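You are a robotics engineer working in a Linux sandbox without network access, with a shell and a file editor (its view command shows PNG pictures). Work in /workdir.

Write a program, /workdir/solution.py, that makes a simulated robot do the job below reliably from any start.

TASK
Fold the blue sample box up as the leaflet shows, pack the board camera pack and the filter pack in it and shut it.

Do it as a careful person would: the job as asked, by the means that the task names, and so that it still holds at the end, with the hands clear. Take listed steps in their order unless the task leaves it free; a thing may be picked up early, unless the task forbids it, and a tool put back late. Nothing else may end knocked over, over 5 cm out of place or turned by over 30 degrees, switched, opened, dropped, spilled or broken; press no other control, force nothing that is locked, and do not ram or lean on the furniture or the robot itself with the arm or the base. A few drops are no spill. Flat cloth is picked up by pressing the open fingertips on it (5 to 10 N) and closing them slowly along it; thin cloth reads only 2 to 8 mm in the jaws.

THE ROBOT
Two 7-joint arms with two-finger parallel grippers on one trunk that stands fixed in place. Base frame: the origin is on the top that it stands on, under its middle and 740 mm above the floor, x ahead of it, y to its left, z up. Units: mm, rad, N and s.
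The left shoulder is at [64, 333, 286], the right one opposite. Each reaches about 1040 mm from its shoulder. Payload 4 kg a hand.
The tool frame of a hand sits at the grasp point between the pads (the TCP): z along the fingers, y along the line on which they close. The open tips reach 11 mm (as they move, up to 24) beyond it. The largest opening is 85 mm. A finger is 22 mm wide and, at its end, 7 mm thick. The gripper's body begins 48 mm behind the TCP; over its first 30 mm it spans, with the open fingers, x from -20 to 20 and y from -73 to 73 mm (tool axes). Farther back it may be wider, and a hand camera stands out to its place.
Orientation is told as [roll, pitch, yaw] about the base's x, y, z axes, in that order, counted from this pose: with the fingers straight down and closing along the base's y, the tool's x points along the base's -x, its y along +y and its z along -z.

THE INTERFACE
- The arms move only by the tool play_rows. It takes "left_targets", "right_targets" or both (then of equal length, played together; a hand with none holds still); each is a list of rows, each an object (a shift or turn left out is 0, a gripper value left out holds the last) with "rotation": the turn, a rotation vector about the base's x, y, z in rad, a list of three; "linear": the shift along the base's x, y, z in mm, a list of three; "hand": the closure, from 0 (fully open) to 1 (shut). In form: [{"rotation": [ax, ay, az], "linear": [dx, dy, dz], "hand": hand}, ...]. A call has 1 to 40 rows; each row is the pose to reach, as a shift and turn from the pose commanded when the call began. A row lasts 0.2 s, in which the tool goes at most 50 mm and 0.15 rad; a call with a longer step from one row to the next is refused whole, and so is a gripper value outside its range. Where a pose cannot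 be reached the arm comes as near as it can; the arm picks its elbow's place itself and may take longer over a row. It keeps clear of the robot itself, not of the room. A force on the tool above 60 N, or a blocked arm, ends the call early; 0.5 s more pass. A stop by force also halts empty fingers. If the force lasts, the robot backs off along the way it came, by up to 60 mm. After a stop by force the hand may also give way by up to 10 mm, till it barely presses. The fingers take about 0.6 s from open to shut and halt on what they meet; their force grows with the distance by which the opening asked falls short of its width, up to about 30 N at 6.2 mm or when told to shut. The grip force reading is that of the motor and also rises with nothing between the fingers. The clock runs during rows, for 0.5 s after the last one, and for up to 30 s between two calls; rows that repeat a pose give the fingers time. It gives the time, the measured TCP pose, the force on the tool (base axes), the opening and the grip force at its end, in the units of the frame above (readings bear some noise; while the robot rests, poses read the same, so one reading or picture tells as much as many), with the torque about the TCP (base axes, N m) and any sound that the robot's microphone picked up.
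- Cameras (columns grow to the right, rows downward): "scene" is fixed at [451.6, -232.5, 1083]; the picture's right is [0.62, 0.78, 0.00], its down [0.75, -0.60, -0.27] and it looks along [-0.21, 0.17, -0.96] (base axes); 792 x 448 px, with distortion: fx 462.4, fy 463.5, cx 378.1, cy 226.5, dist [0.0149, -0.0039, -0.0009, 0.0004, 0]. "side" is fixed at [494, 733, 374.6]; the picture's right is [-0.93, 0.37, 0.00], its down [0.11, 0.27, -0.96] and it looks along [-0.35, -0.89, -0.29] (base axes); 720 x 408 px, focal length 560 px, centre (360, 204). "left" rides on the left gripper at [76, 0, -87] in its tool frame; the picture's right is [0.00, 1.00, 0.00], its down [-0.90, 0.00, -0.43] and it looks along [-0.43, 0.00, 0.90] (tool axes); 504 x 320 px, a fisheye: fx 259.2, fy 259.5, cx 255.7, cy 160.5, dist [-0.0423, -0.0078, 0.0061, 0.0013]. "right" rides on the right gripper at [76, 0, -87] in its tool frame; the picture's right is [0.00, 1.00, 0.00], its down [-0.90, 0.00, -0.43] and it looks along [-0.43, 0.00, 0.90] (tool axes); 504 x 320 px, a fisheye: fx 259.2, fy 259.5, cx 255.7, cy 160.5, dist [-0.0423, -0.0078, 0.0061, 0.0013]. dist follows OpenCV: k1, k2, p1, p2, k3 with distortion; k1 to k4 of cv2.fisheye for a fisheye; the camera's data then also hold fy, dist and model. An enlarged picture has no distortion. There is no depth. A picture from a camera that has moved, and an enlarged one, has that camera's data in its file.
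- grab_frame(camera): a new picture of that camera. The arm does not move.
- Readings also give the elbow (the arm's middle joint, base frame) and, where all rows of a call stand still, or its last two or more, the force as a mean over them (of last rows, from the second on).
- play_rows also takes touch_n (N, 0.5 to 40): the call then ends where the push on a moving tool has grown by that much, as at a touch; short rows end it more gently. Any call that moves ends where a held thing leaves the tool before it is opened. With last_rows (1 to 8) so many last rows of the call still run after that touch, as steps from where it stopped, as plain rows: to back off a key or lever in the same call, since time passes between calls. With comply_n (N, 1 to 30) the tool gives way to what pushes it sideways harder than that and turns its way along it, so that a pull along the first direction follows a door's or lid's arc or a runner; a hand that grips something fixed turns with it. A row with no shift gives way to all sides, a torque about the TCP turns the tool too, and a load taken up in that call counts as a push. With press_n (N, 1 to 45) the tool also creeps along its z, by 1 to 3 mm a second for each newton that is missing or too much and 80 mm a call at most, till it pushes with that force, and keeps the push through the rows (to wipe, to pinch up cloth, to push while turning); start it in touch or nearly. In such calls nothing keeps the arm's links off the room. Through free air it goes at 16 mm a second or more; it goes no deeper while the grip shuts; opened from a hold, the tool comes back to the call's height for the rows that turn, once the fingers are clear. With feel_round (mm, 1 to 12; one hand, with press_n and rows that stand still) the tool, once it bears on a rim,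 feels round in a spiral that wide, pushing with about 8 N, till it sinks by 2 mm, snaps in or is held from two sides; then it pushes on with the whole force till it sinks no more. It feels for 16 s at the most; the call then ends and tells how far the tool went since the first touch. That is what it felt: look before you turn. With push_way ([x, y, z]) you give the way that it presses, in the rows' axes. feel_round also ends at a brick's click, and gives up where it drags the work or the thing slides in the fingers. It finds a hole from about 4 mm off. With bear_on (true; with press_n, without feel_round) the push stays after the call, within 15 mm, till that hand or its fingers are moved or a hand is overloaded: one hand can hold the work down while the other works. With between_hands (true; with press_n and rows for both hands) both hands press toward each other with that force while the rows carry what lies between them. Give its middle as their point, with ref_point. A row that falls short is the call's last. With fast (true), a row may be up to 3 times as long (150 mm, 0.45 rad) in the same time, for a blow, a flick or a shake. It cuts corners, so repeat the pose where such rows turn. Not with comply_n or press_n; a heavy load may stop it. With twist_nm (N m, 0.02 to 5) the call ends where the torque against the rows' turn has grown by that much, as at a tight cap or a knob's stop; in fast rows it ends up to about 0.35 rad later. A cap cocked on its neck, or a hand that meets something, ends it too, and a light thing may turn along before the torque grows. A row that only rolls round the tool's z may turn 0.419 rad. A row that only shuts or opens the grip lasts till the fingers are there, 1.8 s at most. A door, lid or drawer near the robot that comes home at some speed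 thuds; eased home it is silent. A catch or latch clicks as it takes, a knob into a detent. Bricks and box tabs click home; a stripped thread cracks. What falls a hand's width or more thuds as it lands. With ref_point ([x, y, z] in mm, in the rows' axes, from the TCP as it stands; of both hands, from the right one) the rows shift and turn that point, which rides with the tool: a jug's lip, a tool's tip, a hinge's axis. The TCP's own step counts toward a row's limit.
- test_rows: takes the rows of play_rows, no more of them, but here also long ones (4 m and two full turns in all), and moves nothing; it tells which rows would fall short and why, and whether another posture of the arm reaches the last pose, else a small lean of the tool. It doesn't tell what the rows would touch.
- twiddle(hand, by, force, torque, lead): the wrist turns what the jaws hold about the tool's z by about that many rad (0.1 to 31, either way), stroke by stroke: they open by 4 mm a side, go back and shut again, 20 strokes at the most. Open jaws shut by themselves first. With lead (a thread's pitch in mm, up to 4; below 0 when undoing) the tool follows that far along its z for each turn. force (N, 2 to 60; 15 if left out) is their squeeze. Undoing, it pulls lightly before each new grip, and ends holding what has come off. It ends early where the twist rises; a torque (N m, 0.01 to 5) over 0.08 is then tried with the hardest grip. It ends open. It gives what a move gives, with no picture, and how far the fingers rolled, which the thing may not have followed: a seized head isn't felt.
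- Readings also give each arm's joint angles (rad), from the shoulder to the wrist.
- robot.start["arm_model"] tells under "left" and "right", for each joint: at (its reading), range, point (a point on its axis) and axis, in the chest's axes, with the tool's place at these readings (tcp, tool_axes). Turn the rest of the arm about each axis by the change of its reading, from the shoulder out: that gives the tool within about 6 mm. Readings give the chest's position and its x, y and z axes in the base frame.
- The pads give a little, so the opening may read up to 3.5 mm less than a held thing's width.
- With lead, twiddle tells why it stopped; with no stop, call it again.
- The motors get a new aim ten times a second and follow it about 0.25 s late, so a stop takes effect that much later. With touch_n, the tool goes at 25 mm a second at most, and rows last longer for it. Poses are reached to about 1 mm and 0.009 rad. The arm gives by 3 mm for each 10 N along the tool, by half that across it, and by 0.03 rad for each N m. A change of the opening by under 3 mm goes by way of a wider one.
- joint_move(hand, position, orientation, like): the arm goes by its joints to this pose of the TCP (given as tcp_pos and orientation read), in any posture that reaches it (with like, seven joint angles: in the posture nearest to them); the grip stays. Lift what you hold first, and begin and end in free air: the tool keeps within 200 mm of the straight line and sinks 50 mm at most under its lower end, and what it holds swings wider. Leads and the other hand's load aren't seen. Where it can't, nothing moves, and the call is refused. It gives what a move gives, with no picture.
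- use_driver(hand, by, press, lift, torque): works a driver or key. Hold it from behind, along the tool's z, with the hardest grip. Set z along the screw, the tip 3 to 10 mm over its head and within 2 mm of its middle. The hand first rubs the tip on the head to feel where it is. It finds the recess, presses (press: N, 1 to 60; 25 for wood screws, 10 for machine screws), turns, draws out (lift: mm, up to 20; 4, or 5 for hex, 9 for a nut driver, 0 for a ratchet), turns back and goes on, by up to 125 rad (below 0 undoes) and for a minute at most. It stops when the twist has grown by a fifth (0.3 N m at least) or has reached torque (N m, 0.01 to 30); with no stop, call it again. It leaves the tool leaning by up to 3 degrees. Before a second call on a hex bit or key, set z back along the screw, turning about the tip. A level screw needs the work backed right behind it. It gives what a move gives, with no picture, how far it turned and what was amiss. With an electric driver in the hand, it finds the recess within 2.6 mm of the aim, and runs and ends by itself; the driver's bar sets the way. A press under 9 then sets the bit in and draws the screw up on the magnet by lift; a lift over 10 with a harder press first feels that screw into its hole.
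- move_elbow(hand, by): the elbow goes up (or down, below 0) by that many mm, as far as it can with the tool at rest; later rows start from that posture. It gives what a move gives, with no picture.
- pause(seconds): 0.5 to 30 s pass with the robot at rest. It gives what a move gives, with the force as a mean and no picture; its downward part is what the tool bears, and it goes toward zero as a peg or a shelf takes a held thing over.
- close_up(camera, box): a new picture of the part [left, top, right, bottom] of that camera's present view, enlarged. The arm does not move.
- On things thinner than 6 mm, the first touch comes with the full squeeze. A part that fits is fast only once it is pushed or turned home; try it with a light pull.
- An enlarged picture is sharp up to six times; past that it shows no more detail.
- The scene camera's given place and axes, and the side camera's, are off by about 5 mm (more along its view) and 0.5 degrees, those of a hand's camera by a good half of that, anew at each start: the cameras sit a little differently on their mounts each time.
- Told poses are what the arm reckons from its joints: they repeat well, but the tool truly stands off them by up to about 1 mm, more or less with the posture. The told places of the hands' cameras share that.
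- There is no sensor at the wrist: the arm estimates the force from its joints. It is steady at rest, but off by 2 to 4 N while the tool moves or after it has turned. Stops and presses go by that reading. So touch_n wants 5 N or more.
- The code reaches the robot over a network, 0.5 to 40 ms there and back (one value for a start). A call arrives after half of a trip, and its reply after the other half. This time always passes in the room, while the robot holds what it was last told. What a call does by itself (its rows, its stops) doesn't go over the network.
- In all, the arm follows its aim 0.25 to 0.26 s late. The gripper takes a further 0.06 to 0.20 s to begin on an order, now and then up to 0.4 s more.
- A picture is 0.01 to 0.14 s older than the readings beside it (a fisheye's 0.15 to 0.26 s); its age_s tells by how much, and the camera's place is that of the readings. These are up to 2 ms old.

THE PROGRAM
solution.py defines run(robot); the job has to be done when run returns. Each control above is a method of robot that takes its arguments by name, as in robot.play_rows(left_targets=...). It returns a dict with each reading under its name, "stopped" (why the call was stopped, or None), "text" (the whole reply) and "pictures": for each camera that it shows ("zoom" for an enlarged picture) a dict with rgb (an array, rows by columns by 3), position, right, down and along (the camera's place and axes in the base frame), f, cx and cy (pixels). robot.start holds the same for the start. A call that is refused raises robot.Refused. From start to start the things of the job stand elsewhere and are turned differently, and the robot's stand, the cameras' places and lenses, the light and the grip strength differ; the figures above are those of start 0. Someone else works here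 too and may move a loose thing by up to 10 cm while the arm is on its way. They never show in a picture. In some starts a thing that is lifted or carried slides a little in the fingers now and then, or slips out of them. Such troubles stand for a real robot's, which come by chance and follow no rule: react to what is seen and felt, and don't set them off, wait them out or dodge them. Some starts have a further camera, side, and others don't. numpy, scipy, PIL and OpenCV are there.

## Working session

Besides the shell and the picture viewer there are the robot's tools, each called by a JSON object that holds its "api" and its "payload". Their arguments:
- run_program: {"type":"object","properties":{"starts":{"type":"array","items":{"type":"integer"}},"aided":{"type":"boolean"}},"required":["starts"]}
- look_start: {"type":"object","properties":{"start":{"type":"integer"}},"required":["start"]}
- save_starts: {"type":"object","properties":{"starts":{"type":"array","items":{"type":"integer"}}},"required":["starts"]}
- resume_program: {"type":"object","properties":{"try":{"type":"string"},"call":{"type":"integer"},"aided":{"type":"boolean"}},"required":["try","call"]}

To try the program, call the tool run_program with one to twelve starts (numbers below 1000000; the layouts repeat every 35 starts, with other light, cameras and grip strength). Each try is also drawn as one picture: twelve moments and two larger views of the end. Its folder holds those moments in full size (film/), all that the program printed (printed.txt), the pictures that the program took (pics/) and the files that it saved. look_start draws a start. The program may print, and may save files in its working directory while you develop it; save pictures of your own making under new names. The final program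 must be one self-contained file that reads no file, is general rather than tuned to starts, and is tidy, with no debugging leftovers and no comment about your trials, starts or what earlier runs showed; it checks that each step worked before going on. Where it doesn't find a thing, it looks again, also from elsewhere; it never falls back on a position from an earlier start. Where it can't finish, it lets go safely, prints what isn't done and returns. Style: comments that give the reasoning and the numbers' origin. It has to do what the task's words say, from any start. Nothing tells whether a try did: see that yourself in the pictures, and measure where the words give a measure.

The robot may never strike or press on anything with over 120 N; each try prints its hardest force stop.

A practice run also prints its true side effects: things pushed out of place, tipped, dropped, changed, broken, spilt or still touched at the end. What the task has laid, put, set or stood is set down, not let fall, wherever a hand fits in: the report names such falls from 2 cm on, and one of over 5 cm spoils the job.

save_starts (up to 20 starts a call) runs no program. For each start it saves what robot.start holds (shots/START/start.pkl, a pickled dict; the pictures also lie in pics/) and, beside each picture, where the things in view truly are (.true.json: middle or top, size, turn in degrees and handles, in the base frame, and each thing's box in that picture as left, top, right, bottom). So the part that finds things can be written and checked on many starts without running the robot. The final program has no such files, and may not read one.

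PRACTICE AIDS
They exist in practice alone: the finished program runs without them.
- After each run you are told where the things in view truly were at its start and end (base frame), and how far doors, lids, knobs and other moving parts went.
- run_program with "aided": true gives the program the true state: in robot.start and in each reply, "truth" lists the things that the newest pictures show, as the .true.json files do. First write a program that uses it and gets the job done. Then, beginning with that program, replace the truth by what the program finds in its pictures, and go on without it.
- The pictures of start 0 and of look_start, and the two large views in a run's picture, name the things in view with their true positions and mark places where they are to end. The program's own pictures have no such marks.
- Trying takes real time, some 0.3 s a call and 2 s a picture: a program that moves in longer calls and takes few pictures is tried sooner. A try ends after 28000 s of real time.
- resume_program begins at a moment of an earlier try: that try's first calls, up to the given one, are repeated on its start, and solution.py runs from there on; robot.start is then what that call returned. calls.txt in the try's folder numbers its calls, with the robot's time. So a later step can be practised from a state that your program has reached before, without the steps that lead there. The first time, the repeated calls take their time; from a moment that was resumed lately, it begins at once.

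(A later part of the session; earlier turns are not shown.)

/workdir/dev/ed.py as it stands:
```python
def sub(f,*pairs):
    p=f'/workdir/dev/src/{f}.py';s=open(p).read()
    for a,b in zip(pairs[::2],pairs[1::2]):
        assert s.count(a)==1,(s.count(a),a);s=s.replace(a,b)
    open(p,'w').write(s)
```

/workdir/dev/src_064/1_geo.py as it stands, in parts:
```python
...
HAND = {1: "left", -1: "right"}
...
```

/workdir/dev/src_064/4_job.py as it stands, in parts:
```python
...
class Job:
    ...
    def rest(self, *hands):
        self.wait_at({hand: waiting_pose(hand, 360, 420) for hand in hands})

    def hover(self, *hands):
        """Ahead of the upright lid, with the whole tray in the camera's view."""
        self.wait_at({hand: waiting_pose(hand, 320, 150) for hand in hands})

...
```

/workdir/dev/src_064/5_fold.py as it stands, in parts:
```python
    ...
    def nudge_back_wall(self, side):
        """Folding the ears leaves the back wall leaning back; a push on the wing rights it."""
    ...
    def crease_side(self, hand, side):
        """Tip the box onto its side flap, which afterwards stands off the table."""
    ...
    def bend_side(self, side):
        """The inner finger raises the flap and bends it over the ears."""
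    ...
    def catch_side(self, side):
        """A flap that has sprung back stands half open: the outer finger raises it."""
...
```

```bash
cd /workdir/runs; d=$(ls -d 0*_start744 | tail -1); echo $d; cut -c1-250 $d/printed.txt; ls $d; tail -n 40 $d/trace.txt | cut -c1-220
```

```text
067_start744
  [0] locate True (306.6 -144.8 92.5) err(55.6 -144.8 2.5) f523
  [0] locate True (211.5 -14.3 98.4) err(-39.5 -14.3 8.4) f442
  [1] locate True (250.4 0.1 90.0) err(0.4 0.1 -0.0) f17
[1] measured   t=433 L(320 151 245) F(-1 2 1) o85 R(303 -57 57) F(0 2 1) o3  box ('(250.0 0.0 2.0)', 90.0, 0) F=90.1 B=83.1 rfe=84.8 rbe=84.0 ro=0.1 clicks 0
[6] creased    t=450 L(360 418 245) F(3 1 0) o85 R(302 -56 57) F(-0 4 4) o3  box ('(249.0 1.0 2.0)', 90.0, 0) F=90.3 B=81.1 rfe=84.4 rbe=83.5 ro=21.3 clicks 0
[11] nudged     t=461 L(290 132 191) F(-1 -1 -1) o85 R(302 -56 57) F(-1 3 6) o3  box ('(249.0 0.0 2.0)', 90.0, 0) F=90.4 B=87.7 rfe=84.4 clicks 0
  [13] locate False (250.4 0.1 90.0) err(1.4 0.1 -0.0) f5
  [17] locate False (250.4 0.1 90.0) err(0.4 0.1 -0.0) f6
[17] measured   t=469 L(320 152 245) F(1 2 -0) o85 R(302 -56 57) F(-1 2 7) o3  box ('(250.0 0.0 2.0)', 90.0, 0) F=90.4 B=87.4 rfe=84.3 rbe=83.5 clicks 0
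[250.4   0.1   0. ] 89.98162299537523
[24] bent       t=484 L(260 93 78) F(0 1 7) o50 R(302 -57 57) F(-0 1 6) o3  box ('(250.0 0.0 2.0)', 90.0, 0) F=90.4 B=86.0 rfe=89.5 rbe=89.4 ro=89.5 rt=98.5 ri=15.6 clicks 0
   [26] >> heard: click, click | stopped in row 8 (left hand): the held thing left the tool; the commanded pose is now the measured one
   [27] >> stopped in row 1 (left hand): the held thing left the tool; the commanded pose is now the measured one
[31] rolled     t=494 L(260 86 39) F(1 0 2) o24 R(302 -56 57) F(-0 1 1) o3  box ('(249.0 1.0 2.0)', 90.0, 0) F=90.3 B=86.0 rfe=89.5 rbe=89.5 ro=89.6 rt=81.2 ri=98.0 clicks 2
[36] seated     t=504 L(256 86 114) F(3 1 -2) o0 R(302 -56 57) F(-0 2 -0) o3  box ('(250.0 1.0 2.0)', 90.0, 0) F=90.3 rfe=89.5 rbe=89.4 ro=89.5 rt=92.9 ri=86.4 clicks 2
                                                                                                                                                                                                                                                          
calls.txt
film
film.png
joints.txt
loc000.pkl
loc001.pkl
loc013.pkl
loc017.pkl
pics
printed.txt
solution.py
trace.txt
1 grab_frame _run_code:88/measure:972/look:948 t=433 L(320 151 245) F(-1 2 1) o85 R(303 -57 57) F(0 2 1) o3 box(250 0 2)90,0 F=90 B=83 rfe=85 lfe=87 rbe=84 lbe=82 L=1 lw=1
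2 play_rows _run_code:88/rest:852/wait_at:868 t=438 L(360 418 245) F(4 1 0) o85 R(303 -56 57) F(-1 2 -0) o3 box(250 0 2)90,0 F=90 B=83 rfe=85 lfe=87 rbe=84 lbe=82 L=1 lw=1
3 move_elbow rest:852/wait_at:875/raise_elbow:631 t=439 L(360 418 245) F(3 1 0) o85 R(303 -57 57) F(-2 2 -0) o3 box(250 0 2)90,0 F=90 B=82 rfe=85 lfe=87 rbe=84 lbe=82 L=1 lw=1
4 play_rows _run_module_as_main:203/_run_code:88/crease_side:1542 t=442 L(360 418 245) F(4 1 0) o85 R(303 26 143) F(-0 0 2) o3 box(249 27 64)90,45 F=90 B=82 rfe=86 lfe=87 rbe=84 lbe=82 ro=44 L=1 lw=1
5 pause _run_code:88/crease_side:1543/wait:615 t=447 L(360 418 245) F(3 1 0) o85 R(303 26 142) F(-0 1 2) o3 box(249 27 64)90,45 F=90 B=82 rfe=86 lfe=87 rbe=84 lbe=82 ro=44 L=1 lw=1
6 play_rows _run_module_as_main:203/_run_code:88/crease_side:1544 t=450 L(360 418 245) F(3 1 0) o85 R(302 -56 57) F(-0 4 4) o3 box(249 1 2)90,0 F=90 B=81 rfe=84 lfe=87 rbe=84 lbe=82 ro=21 lw=1
7 play_rows _run_code:88/hover:856/wait_at:868 t=452 L(320 151 245) F(1 0 -2) o85 R(302 -56 57) F(-1 4 5) o3 box(249 1 2)90,0 F=90 B=81 rfe=84 lfe=87 rbe=84 lbe=82 ro=21 lw=1
8 play_rows _run_module_as_main:203/_run_code:88/nudge_back_wall:1522 t=456 L(179 117 142) F(2 1 1) o85 R(302 -56 57) F(-1 3 5) o3 box(249 1 2)90,0 F=90 B=81 lfe=87 rbe=83 lbe=82 rt=1 ri=1 rw=1
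9 play_rows _run_module_as_main:203/_run_code:88/nudge_back_wall:1524 t=457 L(258 117 142) F(-0 1 3) o85 R(303 -56 57) F(0 4 5) o3 box(250 1 3)89,1 F=92 B=91 rfe=84 lfe=87 rbe=83 lbe=82 rt=1 L=8 rw=7 lw=1
10 pause _run_code:88/nudge_back_wall:1525/wait:615 t=459 L(258 117 142) F(-0 1 3) o85 R(303 -57 57) F(1 4 5) o3 box(250 1 3)90,1 F=92 B=92 rfe=84 lfe=87 rbe=83 lbe=82 rt=1 L=8 rw=7 lw=1
11 play_rows _run_module_as_main:203/_run_code:88/nudge_back_wall:1526 t=461 L(290 132 191) F(-1 -1 -1) o85 R(302 -56 57) F(-1 3 6) o3 box(249 0 2)90,0 F=90 B=88 rfe=84 lfe=87 lbe=82 L=1 rw=1 lw=1
12 play_rows measure:971/hover:856/wait_at:868 t=464 L(320 152 245) F(1 1 -1) o85 R(302 -56 57) F(-1 3 6) o3 box(249 0 2)90,0 F=90 B=88 rfe=84 lfe=87 rbe=84 lbe=82 L=1 lw=1
13 grab_frame _run_code:88/measure:972/look:948 t=464 L(320 152 245) F(1 1 -1) o85 R(302 -56 57) F(-1 3 6) o3 box(249 0 2)90,0 F=90 B=88 rfe=84 lfe=87 rbe=84 lbe=82 L=1 lw=1
14 play_rows _run_module_as_main:203/_run_code:88/measure:975 t=466 L(319 232 259) F(1 1 2) o85 R(302 -56 57) F(-1 2 6) o3 box(249 0 2)90,0 F=90 B=88 rfe=84 lfe=87 rbe=84 lbe=82 L=1 lw=1
15 grab_frame _run_code:88/measure:976/look:948 t=466 L(319 232 259) F(1 1 2) o85 R(302 -56 57) F(-1 2 6) o3 box(249 0 2)90,0 F=90 B=88 rfe=84 lfe=87 rbe=84 lbe=82 L=1 lw=1
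16 grab_frame _run_code:88/measure:976/look:948 t=466 L(319 232 259) F(1 1 2) o85 R(302 -56 57) F(-1 2 6) o3 box(249 0 2)90,0 F=90 B=88 rfe=84 lfe=87 rbe=84 lbe=82 L=1 lw=1
17 play_rows measure:977/hover:856/wait_at:868 t=469 L(320 152 245) F(1 2 -0) o85 R(302 -56 57) F(-1 2 7) o3 box(250 0 2)90,0 F=90 B=87 rfe=84 lfe=87 rbe=84 lbe=82 L=1 lw=1
18 play_rows _run_code:88/rest:852/wait_at:868 t=472 L(360 421 245) F(2 1 -0) o85 R(302 -56 57) F(-0 1 7) o3 box(250 0 2)90,0 F=90 B=87 rfe=84 lfe=87 rbe=84 lbe=82 L=1 lw=1
19 move_elbow rest:852/wait_at:875/raise_elbow:631 t=472 L(360 421 245) F(2 1 -0) o85 R(302 -56 57) F(-1 1 6) o3 box(250 0 2)90,0 F=90 B=87 rfe=84 lfe=87 rbe=84 lbe=82 L=1 lw=1
20 play_rows _run_module_as_main:203/_run_code:88/bend_side:1555 t=475 L(259 268 30) F(2 1 -0) o50 R(302 -56 57) F(-2 1 6) o3 box(250 0 2)90,0 F=90 B=87 rfe=84 lfe=87 lbe=82 ro=16 rt=1 ri=1 L=1 lw=1
21 play_rows _run_module_as_main:203/_run_code:88/bend_side:1557 t=478 L(259 122 136) F(2 3 2) o50 R(302 -57 57) F(-1 0 6) o3 box(249 0 2)90,0 F=90 B=86 rfe=89 lfe=87 rbe=89 lbe=82 ro=86 rt=7 ri=6 rw=1
22 play_rows _run_module_as_main:203/_run_code:88/bend_side:1562 t=480 L(260 92 85) F(0 1 4) o50 R(302 -57 57) F(0 0 7) o3 box(250 0 2)90,0 F=90 rfe=89 lfe=87 rbe=89 lbe=82 ro=89 rt=86 ri=10 L=1 rw=1
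23 play_rows _run_module_as_main:203/_run_code:88/bend_side:1565 t=481 L(260 93 79) F(0 1 8) o50 R(302 -57 57) F(-0 1 6) o3 box(250 0 2)90,0 F=90 B=86 rfe=89 lfe=87 rbe=89 lbe=82 ro=89 rt=98 ri=16 L=1 rw=1
24 pause _run_code:88/bend_side:1566/wait:615 t=484 L(260 93 78) F(0 1 7) o50 R(302 -57 57) F(-0 1 6) o3 box(250 0 2)90,0 F=90 B=86 rfe=90 lfe=87 rbe=89 lbe=82 ro=90 rt=98 ri=16 L=1 rw=1
25 play_rows _run_module_as_main:203/_run_code:88/roll_side:1588 t=485 L(259 66 54) F(-0 1 3) o50 R(302 -57 57) F(-0 -0 5) o3 box(250 0 2)90,0 F=90 B=86 rfe=90 lfe=87 rbe=90 lbe=82 ro=90 rt=99 ri=28 L=1 rw=1
26 play_rows _run_module_as_main:203/_run_code:88/roll_side:1590 t=488 L(260 84 37) F(0 2 2) o16 R(302 -56 57) F(-0 2 2) o3 box(249 0 2)90,0 F=90 B=86 rfe=90 lfe=87 rbe=90 lbe=82 ro=90 rt=80 ri=99 rw=1
27 play_rows _run_module_as_main:203/_run_code:88/roll_side:1590 t=489 L(260 84 37) F(0 2 2) o16 R(302 -56 57) F(-0 1 2) o3 box(249 0 2)90,0 F=90 B=86 rfe=90 lfe=87 rbe=90 lbe=82 ro=90 rt=80 ri=99 rw=1
28 play_rows _run_module_as_main:203/_run_code:88/roll_side:1590 t=491 L(260 84 38) F(1 1 2) o16 R(302 -56 57) F(-0 1 2) o3 box(249 1 2)90,0 F=90 B=86 rfe=90 lfe=87 rbe=90 lbe=82 ro=90 rt=80 ri=99 rw=1
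29 play_rows _run_module_as_main:203/_run_code:88/roll_side:1593 t=492 L(260 86 39) F(1 1 3) o10 R(302 -56 57) F(-1 2 2) o3 box(249 1 2)90,0 F=90 B=86 rfe=90 lfe=87 rbe=90 lbe=82 ro=90 rt=81 ri=99 rw=1
30 play_rows _run_module_as_main:203/_run_code:88/roll_side:1597 t=493 L(260 85 39) F(-0 3 21) o10 R(302 -56 57) F(-0 1 2) o3 box(249 0 2)90,0 F=90 B=86 rfe=90 lfe=87 rbe=90 lbe=82 ro=90 rt=81 ri=99 rw=1
31 play_rows _run_code:88/roll_side:1598/set_jaws:727 t=494 L(260 86 39) F(1 0 2) o24 R(302 -56 57) F(-0 1 1) o3 box(249 1 2)90,0 F=90 B=86 rfe=90 lfe=87 rbe=90 lbe=82 ro=90 rt=81 ri=98 rw=1
32 play_rows _run_module_as_main:203/_run_code:88/seat_side:1608 t=496 L(256 86 103) F(1 2 -1) o24 R(302 -56 57) F(-0 1 1) o3 box(249 1 2)90,0 F=90 rfe=90 lfe=87 rbe=90 lbe=82 ro=90 rt=81 ri=98 L=1 rw=1
33 play_rows _run_module_as_main:203/_run_code:88/seat_side:1609 t=497 L(256 86 97) F(0 1 -1) o0 R(302 -56 57) F(-1 0 1) o3 box(249 1 2)90,0 F=90 B=86 rfe=90 lfe=87 rbe=90 lbe=82 ro=90 rt=81 ri=98 L=1 rw=1
34 play_rows _run_module_as_main:203/_run_code:88/seat_side:1610 t=499 L(256 84 89) F(-3 4 31) o0 R(302 -56 57) F(-0 0 1) o3 box(249 1 2)90,0 F=90 B=86 rfe=90 lfe=87 rbe=90 lbe=82 ro=90 rt=94 ri=87 L=1 rw=1
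35 pause _run_code:88/seat_side:1611/wait:615 t=503 L(256 84 89) F(-2 4 31) o0 R(302 -56 57) F(-0 1 0) o3 box(250 0 2)90,0 F=90 B=86 rfe=90 lfe=87 rbe=90 lbe=82 ro=90 rt=94 ri=86 L=1 rw=1
36 play_rows _run_module_as_main:203/_run_code:88/seat_side:1612 t=504 L(256 86 114) F(3 1 -2) o0 R(302 -56 57) F(-0 2 -0) o3 box(250 1 2)90,0 F=90 rfe=90 lfe=87 rbe=89 lbe=82 ro=90 rt=93 ri=86 L=1 rw=1
```

```bash
cd /workdir/dev; python3 - <<'E'
from ed import sub
sub('5_fold','''        self.rest(hand)
        if ("inner", side) in self.folds:
            self.catch_side(side)
        else:
            self.crease_side(HAND[-side], side)
            self.bend_side(side)
''','''        self.rest(hand)
        begun = ("inner", side) in self.folds
        if not begun:
            self.crease_side(HAND[-side], side)
        if side > 0:
            # Till one side wall holds it up, the back wall sinks back when the box is tipped.
            # That lifts its ear's end into the rim's way, 0.9 for each degree.
            self.hover(hand)
            self.nudge_back_wall(side)
            self.rest(hand)
        if begun:
            self.catch_side(side)
        else:
            self.bend_side(side)
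''')
sub('5_fold','''"""Folding the ears leaves the back wall leaning back; a push on the wing rights it."""''','''"""The lid's weight and the ears' folding lean the back wall back; a push on the wing rights it."""''')
E
grep -n "EAR\b\|EAR_\|^WALL\|^RIM\|^HALF" src/1_geo.py src/2_see.py | head -20; awk 'length>104' src/*.py
```

```text
src/1_geo.py:96:HALF_CARD = 1.5
src/1_geo.py:97:HALF_LENGTH, HALF_DEPTH = 88, 54        # of the floor, to its creases
src/1_geo.py:98:WALL = 61                               # front and back wall, crease to crease
src/1_geo.py:100:RIM = 64                                # top of a rolled side wall
src/1_geo.py:101:EAR_CREASE, WING_CREASE = 85, 77
src/1_geo.py:144:                ("front ear", "front", [(x, -y) for x, y in ear], EAR_CREASE),
src/1_geo.py:145:                ("back ear", "back", ear, EAR_CREASE),
src/2_see.py:9:    values = cv2.remap(image, padded.reshape(-1, 1024, 2), None, cv2.INTER_LINEAR,
        """The lid's weight and the ears' folding lean the back wall back; a push on the wing rights it."""
```

```bash
cd /workdir/dev; sed -n 132,146p src/1_geo.py; python3 - <<'E'
from ed import sub
sub('5_fold','''"""The lid's weight and the ears' folding lean the back wall back; a push on the wing rights it."""''','''"""Folding and tipping leave the back wall leaning back; a push on the wing rights it."""''')
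sub('5_fold','''            # That lifts its ear's end into the rim's way, 0.9 for each degree.
''','''            # That lifts its ear's far end into the rim's way.
''')
E
./b.sh final; python3 -m py_compile ../solution.py && md5sum ../solution.py; diff -r src src_064; cp -r src src_068
```

```text
            (77, 212.5)]
    inner = [(156, 51), (214.3, 48.3), (214.3, 38), (217.5, 36), (217.5, 20), (214.3, 18)]
    inner += [(x, -y) for x, y in reversed(inner)]
    front = mirrored([(85.5, -54), (85.5, -115), (10.5, -115), (7.4, -107.6), (3, -105)])
    tuck = mirrored([(72.5, 219.5), (72.5, 256), (67, 269), (54.5, 274)])
    panels = {"floor": Panel(None, rectangle(-88, 88, -54, 54), (0, 0), X),
              "front": Panel("floor", front, (0, -54), -X),
              "back": Panel("floor", rectangle(-85.5, 85.5, 54, 115), (0, 54), X),
              "lid": Panel("back", rectangle(-78.5, 78.5, 115, 219.5), (0, 115), X),
              "tuck": Panel("lid", tuck, (0, 219.5), X)}
    for side in (1, -1):
        for name, parent, outline, crease in (
                ("front ear", "front", [(x, -y) for x, y in ear], EAR_CREASE),
                ("back ear", "back", ear, EAR_CREASE),
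                ("wing", "lid", wing, WING_CREASE),
2e264387482e2c8ea0ab173535f70985  ../solution.py
diff -r src/5_fold.py src_064/5_fold.py
186c186
<         """Folding and tipping leave the back wall leaning back; a push on the wing rights it."""
---
>         """Folding the ears leaves the back wall leaning back; a push on the wing rights it."""
295,304c295
<         begun = ("inner", side) in self.folds
<         if not begun:
<             self.crease_side(HAND[-side], side)
<         if side > 0:
<             # Till one side wall holds it up, the back wall sinks back when the box is tipped.
<             # That lifts its ear's far end into the rim's way.
<             self.hover(hand)
<             self.nudge_back_wall(side)
<             self.rest(hand)
<         if begun:
---
>         if ("inner", side) in self.folds:
306a298
>             self.crease_side(HAND[-side], side)
```

{"api": "run_program", "payload": {"starts": [744,745,748,751,753,773,761,766,768,759,764,779]}}

```text
start 744: the program ran to its end; ended at 750 s after 362 calls; force stops 0; side effects: none; picture: runs/068_start744/film.png
truly, at the start (base frame, mm): blue sample box middle [306.0, -145.0, 2.0], turned 93.0 degrees; board camera pack middle [205.0, -430.0, 10.0], turned 144.0 degrees; blue sample box inside top [302.0, -146.0, 3.0], turned 93.0 degrees; filter pack middle [268.0, 149.0, 9.0], turned -35.0 degrees; blue sample box right front ear middle [384.0, -33.0, 2.0], turned to -0.0 degrees (shut 90.0, open 0.0); blue sample box right outer wall middle [300.0, -27.0, 2.0], turned to -0.0 degrees (shut 90.0, open 0.0); blue sample box right wall top middle [299.0, 7.0, 2.0], turned to 0.0 degrees (shut 90.0, open 0.0); blue sample box right inner wall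 middle [297.0, 41.0, 2.0], turned to 0.0 degrees (shut 90.0, open 0.0); blue sample box front wall middle [390.0, -142.0, 2.0], turned to 0.0 degrees (shut 90.0, open 0.0); blue sample box left inner wall middle [314.0, -331.0, 2.0], turned to 0.0 degrees (shut 90.0, open 0.0); blue sample box right back ear middle [218.0, -41.0, 2.0], turned to 0.0 degrees (shut 90.0, open 0.0); blue sample box left wall top middle [313.0, -298.0, 2.0], turned to 0.0 degrees (shut 90.0, open 0.0); blue sample box left front ear middle [394.0, -250.0, 2.0], turned to -0.0 degrees (shut 90.0, open 0.0); blue sample box back wall middle [221.0, -149.0, 2.0], turned to -0.0 degrees (shut 90.0, open 0.0); blue sample box left outer wall middle [311.0, -264.0, 2.0], turned to -0.0 degrees (shut 90.0, open 0.0); blue sample box right lid wing middle [134.0, -54.0, 2.0], turned to 0.0 degrees (shut 90.0, open 0.0)
truly, at the end (base frame, mm): blue sample box middle [266.0, 39.0, 2.0], turned 90.0 degrees; board camera pack middle [260.0, 78.0, 13.0], turned -178.0 degrees; blue sample box inside top [262.0, 39.0, 3.0], turned 90.0 degrees; filter pack middle [260.0, 5.0, 12.0], turned 0.0 degrees; blue sample box right wall top middle [266.0, 124.0, 62.0], turned to 91.3 degrees (shut 90.0, open 0.0); blue sample box right front ear middle [297.0, 124.0, 31.0], turned to 89.5 degrees (shut 90.0, open 0.0); blue sample box right outer wall middle [266.0, 128.0, 32.0], turned to 89.5 degrees (shut 90.0, open 0.0); blue sample box right inner wall middle [266.0, 120.0, 32.0], turned to 88.0 degrees (shut 90.0, open 0.0); blue sample box right lid wing middle [265.0, 114.0, 38.0], turned to 95.9 degrees (shut 90.0, open 0.0); blue sample box right back ear middle [236.0, 124.0, 30.0], turned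 to 89.5 degrees (shut 90.0, open 0.0); blue sample box left wall top middle [266.0, -46.0, 62.0], turned to 92.4 degrees (shut 90.0, open 0.0); blue sample box lid middle [266.0, 39.0, 60.0], turned to 91.0 degrees (shut 90.0, open 0.0); blue sample box left front ear middle [297.0, -46.0, 31.0], turned to 89.5 degrees (shut 90.0, open 0.0); blue sample box left outer wall middle [266.0, -49.0, 32.0], turned to 89.6 degrees (shut 90.0, open 0.0); blue sample box front wall middle [321.0, 39.0, 32.0], turned to 89.1 degrees (shut 90.0, open 0.0); blue sample box tuck flap middle [318.0, 39.0, 31.0], turned to 88.6 degrees (shut 90.0, open 0.0)
truly, parts that move: blue sample box right front ear turns from 90 (shut) to 0 (open) degrees: -0 at the start, -22.6 to 146.6 on the way, 89.5 at the end; blue sample box right outer wall turns from 90 (shut) to 0 (open) degrees: -0 at the start, -0.3 to 90.4 on the way, 89.5 at the end; blue sample box right wall top turns from 90 (shut) to 0 (open) degrees: 0 at the start, 0 to 99.2 on the way, 91.3 at the end; blue sample box right inner wall turns from 90 (shut) to 0 (open) degrees: 0 at the start, 0 to 109 on the way, 88 at the end; blue sample box front wall turns from 90 (shut) to 0 (open) degrees: 0 at the start, -9.5 to 146.4 on the way, 89.1 at the end; blue sample box left inner wall turns from 90 (shut) to 0 (open) degrees: 0 at the start, -0.1 to 108.2 on the way, 86.9 at the end; blue sample box right back ear turns from 90 (shut) to 0 (open) degrees: 0 at the start, -37.6 to 143.4 on the way, 89.5 at the end; blue sample box left wall top turns from 90 (shut) to 0 (open) degrees: 0 at the start, -0.2 to 99.2 on the way, 92.4 at the end
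The box is folded, packed and shut.

start 745: the program ran to its end; ended at 734 s after 349 calls; force stops 0; side effects: none; picture: runs/068_start745/film.png
truly, at the start (base frame, mm): blue sample box middle [231.0, -135.0, 2.0], turned 84.0 degrees; board camera pack middle [307.0, -521.0, 10.0], turned 63.0 degrees; blue sample box inside top [227.0, -135.0, 3.0], turned 84.0 degrees; filter pack middle [101.0, 206.0, 9.0], turned 88.0 degrees; blue sample box right front ear middle [325.0, -36.0, 2.0], turned to -0.0 degrees (shut 90.0, open 0.0); blue sample box right outer wall middle [243.0, -17.0, 2.0], turned to -0.0 degrees (shut 90.0, open 0.0); blue sample box front wall middle [315.0, -144.0, 2.0], turned to 0.0 degrees (shut 90.0, open 0.0); blue sample box right wall top middle [247.0, 17.0, 2.0], turned to 0.0 degrees (shut 90.0, open 0.0); blue sample box right inner wall middle [250.0, 50.0, 2.0], turned to 0.0 degrees (shut 90.0, open 0.0); blue sample box right back ear middle [160.0, -19.0, 2.0], turned to 0.0 degrees (shut 90.0, open 0.0); blue sample box left front ear middle [303.0, -252.0, 2.0], turned to -0.0 degrees (shut 90.0, open 0.0); blue sample box back wall middle [147.0, -127.0, 2.0], turned to -0.0 degrees (shut 90.0, open 0.0); blue sample box left outer wall middle [219.0, -254.0, 2.0], turned to -0.0 degrees (shut 90.0, open 0.0); blue sample box right lid wing middle [74.0, -19.0, 2.0], turned to 0.0 degrees (shut 90.0, open 0.0); blue sample box left wall top middle [216.0, -287.0, 2.0], turned to 0.0 degrees (shut 90.0, open 0.0); blue sample box left back ear middle [138.0, -235.0, 2.0], turned to 0.0 degrees (shut 90.0, open 0.0)
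truly, at the end (base frame, mm): blue sample box middle [266.0, 40.0, 2.0], turned 90.0 degrees; board camera pack middle [260.0, 83.0, 13.0], turned -1.0 degrees; blue sample box inside top [262.0, 40.0, 3.0], turned 90.0 degrees; filter pack middle [259.0, 10.0, 12.0], turned 178.0 degrees; blue sample box right wall top middle [266.0, 125.0, 63.0], turned to 89.2 degrees (shut 90.0, open 0.0); blue sample box right front ear middle [296.0, 125.0, 31.0], turned to 89.5 degrees (shut 90.0, open 0.0); blue sample box right outer wall middle [266.0, 128.0, 32.0], turned to 89.5 degrees (shut 90.0, open 0.0); blue sample box right inner wall middle [266.0, 121.0, 33.0], turned to 90.1 degrees (shut 90.0, open 0.0); blue sample box right lid wing middle [265.0, 115.0, 38.0], turned to 95.0 degrees (shut 90.0, open 0.0); blue sample box right back ear middle [236.0, 125.0, 30.0], turned to 89.5 degrees (shut 90.0, open 0.0); blue sample box left wall top middle [265.0, -46.0, 62.0], turned to 91.5 degrees (shut 90.0, open 0.0); blue sample box lid middle [265.0, 40.0, 60.0], turned to 91.5 degrees (shut 90.0, open 0.0); blue sample box left front ear middle [296.0, -46.0, 31.0], turned to 89.5 degrees (shut 90.0, open 0.0); blue sample box front wall middle [320.0, 39.0, 32.0], turned to 89.7 degrees (shut 90.0, open 0.0); blue sample box left outer wall middle [265.0, -49.0, 32.0], turned to 89.5 degrees (shut 90.0, open 0.0); blue sample box tuck flap middle [317.0, 39.0, 31.0], turned to 88.0 degrees (shut 90.0, open 0.0)
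truly, parts that move: blue sample box right front ear turns from 90 (shut) to 0 (open) degrees: -0 at the start, -19.8 to 149.1 on the way, 89.5 at the end; blue sample box right outer wall turns from 90 (shut) to 0 (open) degrees: -0 at the start, -0.3 to 90.4 on the way, 89.5 at the end; blue sample box front wall turns from 90 (shut) to 0 (open) degrees: 0 at the start, -8.3 to 145.4 on the way, 89.7 at the end; blue sample box right wall top turns from 90 (shut) to 0 (open) degrees: 0 at the start, 0 to 99.3 on the way, 89.2 at the end; blue sample box right inner wall turns from 90 (shut) to 0 (open) degrees: 0 at the start, 0 to 109.7 on the way, 90.1 at the end; blue sample box right back ear turns from 90 (shut) to 0 (open) degrees: 0 at the start, -45.2 to 144.1 on the way, 89.5 at the end; blue sample box left front ear turns from 90 (shut) to 0 (open) degrees: -0 at the start, -19.8 to 149.5 on the way, 89.5 at the end; blue sample box back wall turns from 90 (shut) to 0 (open) degrees: -0 at the start, -0 to 152.8 on the way, 86.8 at the end
The box is folded, packed and shut.

start 748: the program ran to its end; ended at 785 s after 368 calls; force stops 0; side effects: none; picture: runs/068_start748/film.png
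truly, at the start (base frame, mm): blue sample box middle [174.0, -100.0, 2.0], turned 85.0 degrees; board camera pack middle [60.0, -530.0, 10.0], turned -166.0 degrees; blue sample box inside top [170.0, -99.0, 3.0], turned 85.0 degrees; filter pack middle [208.0, 199.0, 9.0], turned 174.0 degrees; blue sample box front wall middle [258.0, -107.0, 2.0], turned to 0.0 degrees (shut 90.0, open 0.0); blue sample box right front ear middle [266.0, 2.0, 2.0], turned to -0.0 degrees (shut 90.0, open 0.0); blue sample box left front ear middle [248.0, -215.0, 2.0], turned to -0.0 degrees (shut 90.0, open 0.0); blue sample box right outer wall middle [184.0, 19.0, 2.0], turned to -0.0 degrees (shut 90.0, open 0.0); blue sample box right wall top middle [187.0, 53.0, 2.0], turned to 0.0 degrees (shut 90.0, open 0.0); blue sample box right inner wall middle [190.0, 86.0, 2.0], turned to 0.0 degrees (shut 90.0, open 0.0); blue sample box left outer wall middle [164.0, -218.0, 2.0], turned to -0.0 degrees (shut 90.0, open 0.0); blue sample box left wall top middle [161.0, -252.0, 2.0], turned to 0.0 degrees (shut 90.0, open 0.0); blue sample box back wall middle [90.0, -92.0, 2.0], turned to -0.0 degrees (shut 90.0, open 0.0); blue sample box right back ear middle [101.0, 16.0, 2.0], turned to 0.0 degrees (shut 90.0, open 0.0); blue sample box left inner wall middle [158.0, -285.0, 2.0], turned to 0.0 degrees (shut 90.0, open 0.0)
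truly, at the end (base frame, mm): blue sample box middle [269.0, 39.0, 2.0], turned 90.0 degrees; board camera pack middle [261.0, 79.0, 13.0], turned -1.0 degrees; blue sample box inside top [265.0, 39.0, 3.0], turned 90.0 degrees; filter pack middle [264.0, 7.0, 12.0], turned 179.0 degrees; blue sample box right wall top middle [270.0, 124.0, 63.0], turned to 90.4 degrees (shut 90.0, open 0.0); blue sample box right front ear middle [300.0, 124.0, 31.0], turned to 89.5 degrees (shut 90.0, open 0.0); blue sample box right outer wall middle [270.0, 127.0, 32.0], turned to 89.5 degrees (shut 90.0, open 0.0); blue sample box right inner wall middle [270.0, 120.0, 33.0], turned to 88.9 degrees (shut 90.0, open 0.0); blue sample box right lid wing middle [269.0, 115.0, 38.0], turned to 93.5 degrees (shut 90.0, open 0.0); blue sample box right back ear middle [240.0, 124.0, 30.0], turned to 89.5 degrees (shut 90.0, open 0.0); blue sample box left wall top middle [269.0, -46.0, 63.0], turned to 90.9 degrees (shut 90.0, open 0.0); blue sample box lid middle [269.0, 39.0, 60.0], turned to 91.3 degrees (shut 90.0, open 0.0); blue sample box left front ear middle [299.0, -46.0, 31.0], turned to 89.5 degrees (shut 90.0, open 0.0); blue sample box left outer wall middle [269.0, -50.0, 32.0], turned to 89.5 degrees (shut 90.0, open 0.0); blue sample box front wall middle [324.0, 39.0, 32.0], turned to 89.1 degrees (shut 90.0, open 0.0); blue sample box tuck flap middle [321.0, 39.0, 31.0], turned to 88.3 degrees (shut 90.0, open 0.0)
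truly, parts that move: blue sample box front wall turns from 90 (shut) to 0 (open) degrees: 0 at the start, -8.8 to 146.6 on the way, 89.1 at the end; blue sample box right front ear turns from 90 (shut) to 0 (open) degrees: -0 at the start, -23.1 to 148.4 on the way, 89.5 at the end; blue sample box left front ear turns from 90 (shut) to 0 (open) degrees: -0 at the start, -23.1 to 146.1 on the way, 89.5 at the end; blue sample box right outer wall turns from 90 (shut) to 0 (open) degrees: -0 at the start, -0.2 to 90.4 on the way, 89.5 at the end; blue sample box right wall top turns from 90 (shut) to 0 (open) degrees: 0 at the start, 0 to 99.1 on the way, 90.4 at the end; blue sample box right inner wall turns from 90 (shut) to 0 (open) degrees: 0 at the start, 0 to 108.1 on the way, 88.9 at the end; blue sample box left outer wall turns from 90 (shut) to 0 (open) degrees: -0 at the start, -0.4 to 90.4 on the way, 89.5 at the end; blue sample box left wall top turns from 90 (shut) to 0 (open) degrees: 0 at the start, -0.2 to 99.2 on the way, 90.9 at the end
Setback: the right hand did not get hold of the board camera pack
The box is folded, packed and shut.

start 751: the program ran to its end; ended at 803 s after 395 calls; force stops 0; side effects: none; picture: runs/068_start751/film.png
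truly, at the start (base frame, mm): blue sample box middle [230.0, -105.0, 2.0], turned 110.0 degrees; board camera pack middle [189.0, -387.0, 10.0], turned 2.0 degrees; blue sample box inside top [226.0, -107.0, 3.0], turned 110.0 degrees; filter pack middle [230.0, 314.0, 9.0], turned -150.0 degrees; blue sample box front wall middle [309.0, -76.0, 2.0], turned to 0.0 degrees (shut 90.0, open 0.0); blue sample box right front ear middle [270.0, 25.0, 2.0], turned to -0.0 degrees (shut 90.0, open 0.0); blue sample box left front ear middle [346.0, -178.0, 2.0], turned to -0.0 degrees (shut 90.0, open 0.0); blue sample box right outer wall middle [189.0, 6.0, 2.0], turned to -0.0 degrees (shut 90.0, open 0.0); blue sample box right wall top middle [177.0, 38.0, 2.0], turned to 0.0 degrees (shut 90.0, open 0.0); blue sample box right inner wall middle [165.0, 69.0, 2.0], turned to 0.0 degrees (shut 90.0, open 0.0); blue sample box left outer wall middle [272.0, -217.0, 2.0], turned to -0.0 degrees (shut 90.0, open 0.0); blue sample box left wall top middle [283.0, -249.0, 2.0], turned to 0.0 degrees (shut 90.0, open 0.0); blue sample box back wall middle [151.0, -135.0, 2.0], turned to -0.0 degrees (shut 90.0, open 0.0); blue sample box right back ear middle [114.0, -33.0, 2.0], turned to 0.0 degrees (shut 90.0, open 0.0); blue sample box left inner wall middle [295.0, -280.0, 2.0], turned to 0.0 degrees (shut 90.0, open 0.0); blue sample box left back ear middle [190.0, -236.0, 2.0], turned to 0.0 degrees (shut 90.0, open 0.0)
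truly, at the end (base frame, mm): blue sample box middle [265.0, 40.0, 2.0], turned 90.0 degrees; board camera pack middle [259.0, 81.0, 13.0], turned 0.0 degrees; blue sample box inside top [261.0, 40.0, 3.0], turned 90.0 degrees; filter pack middle [259.0, 9.0, 12.0], turned 179.0 degrees; blue sample box right wall top middle [265.0, 125.0, 63.0], turned to 88.9 degrees (shut 90.0, open 0.0); blue sample box right front ear middle [296.0, 125.0, 31.0], turned to 89.5 degrees (shut 90.0, open 0.0); blue sample box right outer wall middle [265.0, 128.0, 32.0], turned to 89.5 degrees (shut 90.0, open 0.0); blue sample box right inner wall middle [265.0, 121.0, 33.0], turned to 90.4 degrees (shut 90.0, open 0.0); blue sample box right lid wing middle [264.0, 115.0, 38.0], turned to 93.3 degrees (shut 90.0, open 0.0); blue sample box right back ear middle [235.0, 125.0, 30.0], turned to 89.5 degrees (shut 90.0, open 0.0); blue sample box left wall top middle [265.0, -45.0, 63.0], turned to 90.4 degrees (shut 90.0, open 0.0); blue sample box lid middle [265.0, 40.0, 60.0], turned to 91.3 degrees (shut 90.0, open 0.0); blue sample box left front ear middle [296.0, -45.0, 31.0], turned to 89.5 degrees (shut 90.0, open 0.0); blue sample box front wall middle [320.0, 40.0, 32.0], turned to 89.1 degrees (shut 90.0, open 0.0); blue sample box left outer wall middle [265.0, -49.0, 32.0], turned to 89.5 degrees (shut 90.0, open 0.0); blue sample box tuck flap middle [316.0, 40.0, 31.0], turned to 88.3 degrees (shut 90.0, open 0.0)
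truly, parts that move: blue sample box front wall turns from 90 (shut) to 0 (open) degrees: 0 at the start, -8.3 to 147.2 on the way, 89.1 at the end; blue sample box right front ear turns from 90 (shut) to 0 (open) degrees: -0 at the start, -24.6 to 149.6 on the way, 89.5 at the end; blue sample box left front ear turns from 90 (shut) to 0 (open) degrees: -0 at the start, -24.6 to 146.9 on the way, 89.5 at the end; blue sample box right outer wall turns from 90 (shut) to 0 (open) degrees: -0 at the start, -0.4 to 90.4 on the way, 89.5 at the end; blue sample box right wall top turns from 90 (shut) to 0 (open) degrees: 0 at the start, -0.1 to 99.2 on the way, 88.9 at the end; blue sample box right inner wall turns from 90 (shut) to 0 (open) degrees: 0 at the start, 0 to 109.4 on the way, 90.4 at the end; blue sample box left outer wall turns from 90 (shut) to 0 (open) degrees: -0 at the start, -0.9 to 90.4 on the way, 89.5 at the end; blue sample box left wall top turns from 90 (shut) to 0 (open) degrees: 0 at the start, -0.3 to 99.2 on the way, 90.4 at the end
Setback: the left hand did not get hold of the filter pack
The box is folded, packed and shut.

start 753: the program ran to its end; ended at 736 s after 347 calls; force stops 0; side effects: none; picture: runs/068_start753/film.png
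truly, at the start (base frame, mm): blue sample box middle [238.0, 76.0, 2.0], turned 89.0 degrees; board camera pack middle [183.0, -192.0, 10.0], turned 65.0 degrees; blue sample box inside top [234.0, 76.0, 3.0], turned 89.0 degrees; filter pack middle [275.0, 378.0, 9.0], turned -26.0 degrees; blue sample box left front ear middle [319.0, -34.0, 2.0], turned to -0.0 degrees (shut 90.0, open 0.0); blue sample box front wall middle [322.0, 74.0, 2.0], turned to 0.0 degrees (shut 90.0, open 0.0); blue sample box left outer wall middle [236.0, -43.0, 2.0], turned to -0.0 degrees (shut 90.0, open 0.0); blue sample box left wall top middle [236.0, -77.0, 2.0], turned to 0.0 degrees (shut 90.0, open 0.0); blue sample box left inner wall middle [235.0, -110.0, 2.0], turned to 0.0 degrees (shut 90.0, open 0.0); blue sample box right front ear middle [323.0, 183.0, 2.0], turned to -0.0 degrees (shut 90.0, open 0.0); blue sample box left back ear middle [153.0, -31.0, 2.0], turned to 0.0 degrees (shut 90.0, open 0.0); blue sample box back wall middle [153.0, 77.0, 2.0], turned to -0.0 degrees (shut 90.0, open 0.0); blue sample box right outer wall middle [240.0, 195.0, 2.0], turned to -0.0 degrees (shut 90.0, open 0.0); blue sample box right wall top middle [241.0, 229.0, 2.0], turned to 0.0 degrees (shut 90.0, open 0.0); blue sample box right back ear middle [157.0, 186.0, 2.0], turned to 0.0 degrees (shut 90.0, open 0.0); blue sample box left lid wing middle [69.0, -21.0, 2.0], turned to 0.0 degrees (shut 90.0, open 0.0)
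truly, at the end (base frame, mm): blue sample box middle [265.0, 39.0, 2.0], turned 90.0 degrees; board camera pack middle [259.0, 83.0, 13.0], turned 4.0 degrees; blue sample box inside top [261.0, 39.0, 3.0], turned 90.0 degrees; filter pack middle [260.0, 11.0, 12.0], turned 1.0 degrees; blue sample box right wall top middle [265.0, 125.0, 63.0], turned to 89.6 degrees (shut 90.0, open 0.0); blue sample box right front ear middle [296.0, 124.0, 31.0], turned to 89.5 degrees (shut 90.0, open 0.0); blue sample box right outer wall middle [265.0, 128.0, 32.0], turned to 89.5 degrees (shut 90.0, open 0.0); blue sample box right inner wall middle [265.0, 121.0, 33.0], turned to 89.8 degrees (shut 90.0, open 0.0); blue sample box right lid wing middle [264.0, 116.0, 38.0], turned to 91.2 degrees (shut 90.0, open 0.0); blue sample box right back ear middle [235.0, 124.0, 30.0], turned to 89.5 degrees (shut 90.0, open 0.0); blue sample box left wall top middle [265.0, -46.0, 62.0], turned to 92.0 degrees (shut 90.0, open 0.0); blue sample box lid middle [265.0, 39.0, 60.0], turned to 91.3 degrees (shut 90.0, open 0.0); blue sample box left front ear middle [296.0, -46.0, 31.0], turned to 89.5 degrees (shut 90.0, open 0.0); blue sample box front wall middle [320.0, 39.0, 32.0], turned to 89.1 degrees (shut 90.0, open 0.0); blue sample box left outer wall middle [265.0, -49.0, 32.0], turned to 89.6 degrees (shut 90.0, open 0.0); blue sample box tuck flap middle [317.0, 39.0, 31.0], turned to 88.3 degrees (shut 90.0, open 0.0)
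truly, parts that move: blue sample box left front ear turns from 90 (shut) to 0 (open) degrees: -0 at the start, -18.6 to 149.5 on the way, 89.5 at the end; blue sample box front wall turns from 90 (shut) to 0 (open) degrees: 0 at the start, -9.3 to 144.9 on the way, 89.1 at the end; blue sample box left outer wall turns from 90 (shut) to 0 (open) degrees: -0 at the start, -0.9 to 90.4 on the way, 89.6 at the end; blue sample box left wall top turns from 90 (shut) to 0 (open) degrees: 0 at the start, -0.3 to 99.2 on the way, 92 at the end; blue sample box left inner wall turns from 90 (shut) to 0 (open) degrees: 0 at the start, 0 to 109.5 on the way, 87.3 at the end; blue sample box right front ear turns from 90 (shut) to 0 (open) degrees: -0 at the start, -18.6 to 148.5 on the way, 89.5 at the end; blue sample box left back ear turns from 90 (shut) to 0 (open) degrees: 0 at the start, -40.8 to 141.7 on the way, 89.5 at the end; blue sample box back wall turns from 90 (shut) to 0 (open) degrees: -0 at the start, -0 to 151.6 on the way, 86.7 at the end
The box is folded, packed and shut.

start 773: the program ran to its end; ended at 729 s after 348 calls; force stops 0; side effects: none; picture: runs/068_start773/film.png
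truly, at the start (base frame, mm): blue sample box middle [255.0, -78.0, 2.0], turned 108.0 degrees; board camera pack middle [253.0, -407.0, 10.0], turned -130.0 degrees; blue sample box inside top [251.0, -79.0, 3.0], turned 108.0 degrees; filter pack middle [290.0, 231.0, 9.0], turned -64.0 degrees; blue sample box front wall middle [335.0, -53.0, 2.0], turned to 0.0 degrees (shut 90.0, open 0.0); blue sample box right front ear middle [301.0, 51.0, 2.0], turned to -0.0 degrees (shut 90.0, open 0.0); blue sample box left front ear middle [367.0, -156.0, 2.0], turned to -0.0 degrees (shut 90.0, open 0.0); blue sample box left inner wall middle [312.0, -255.0, 2.0], turned to 0.0 degrees (shut 90.0, open 0.0)
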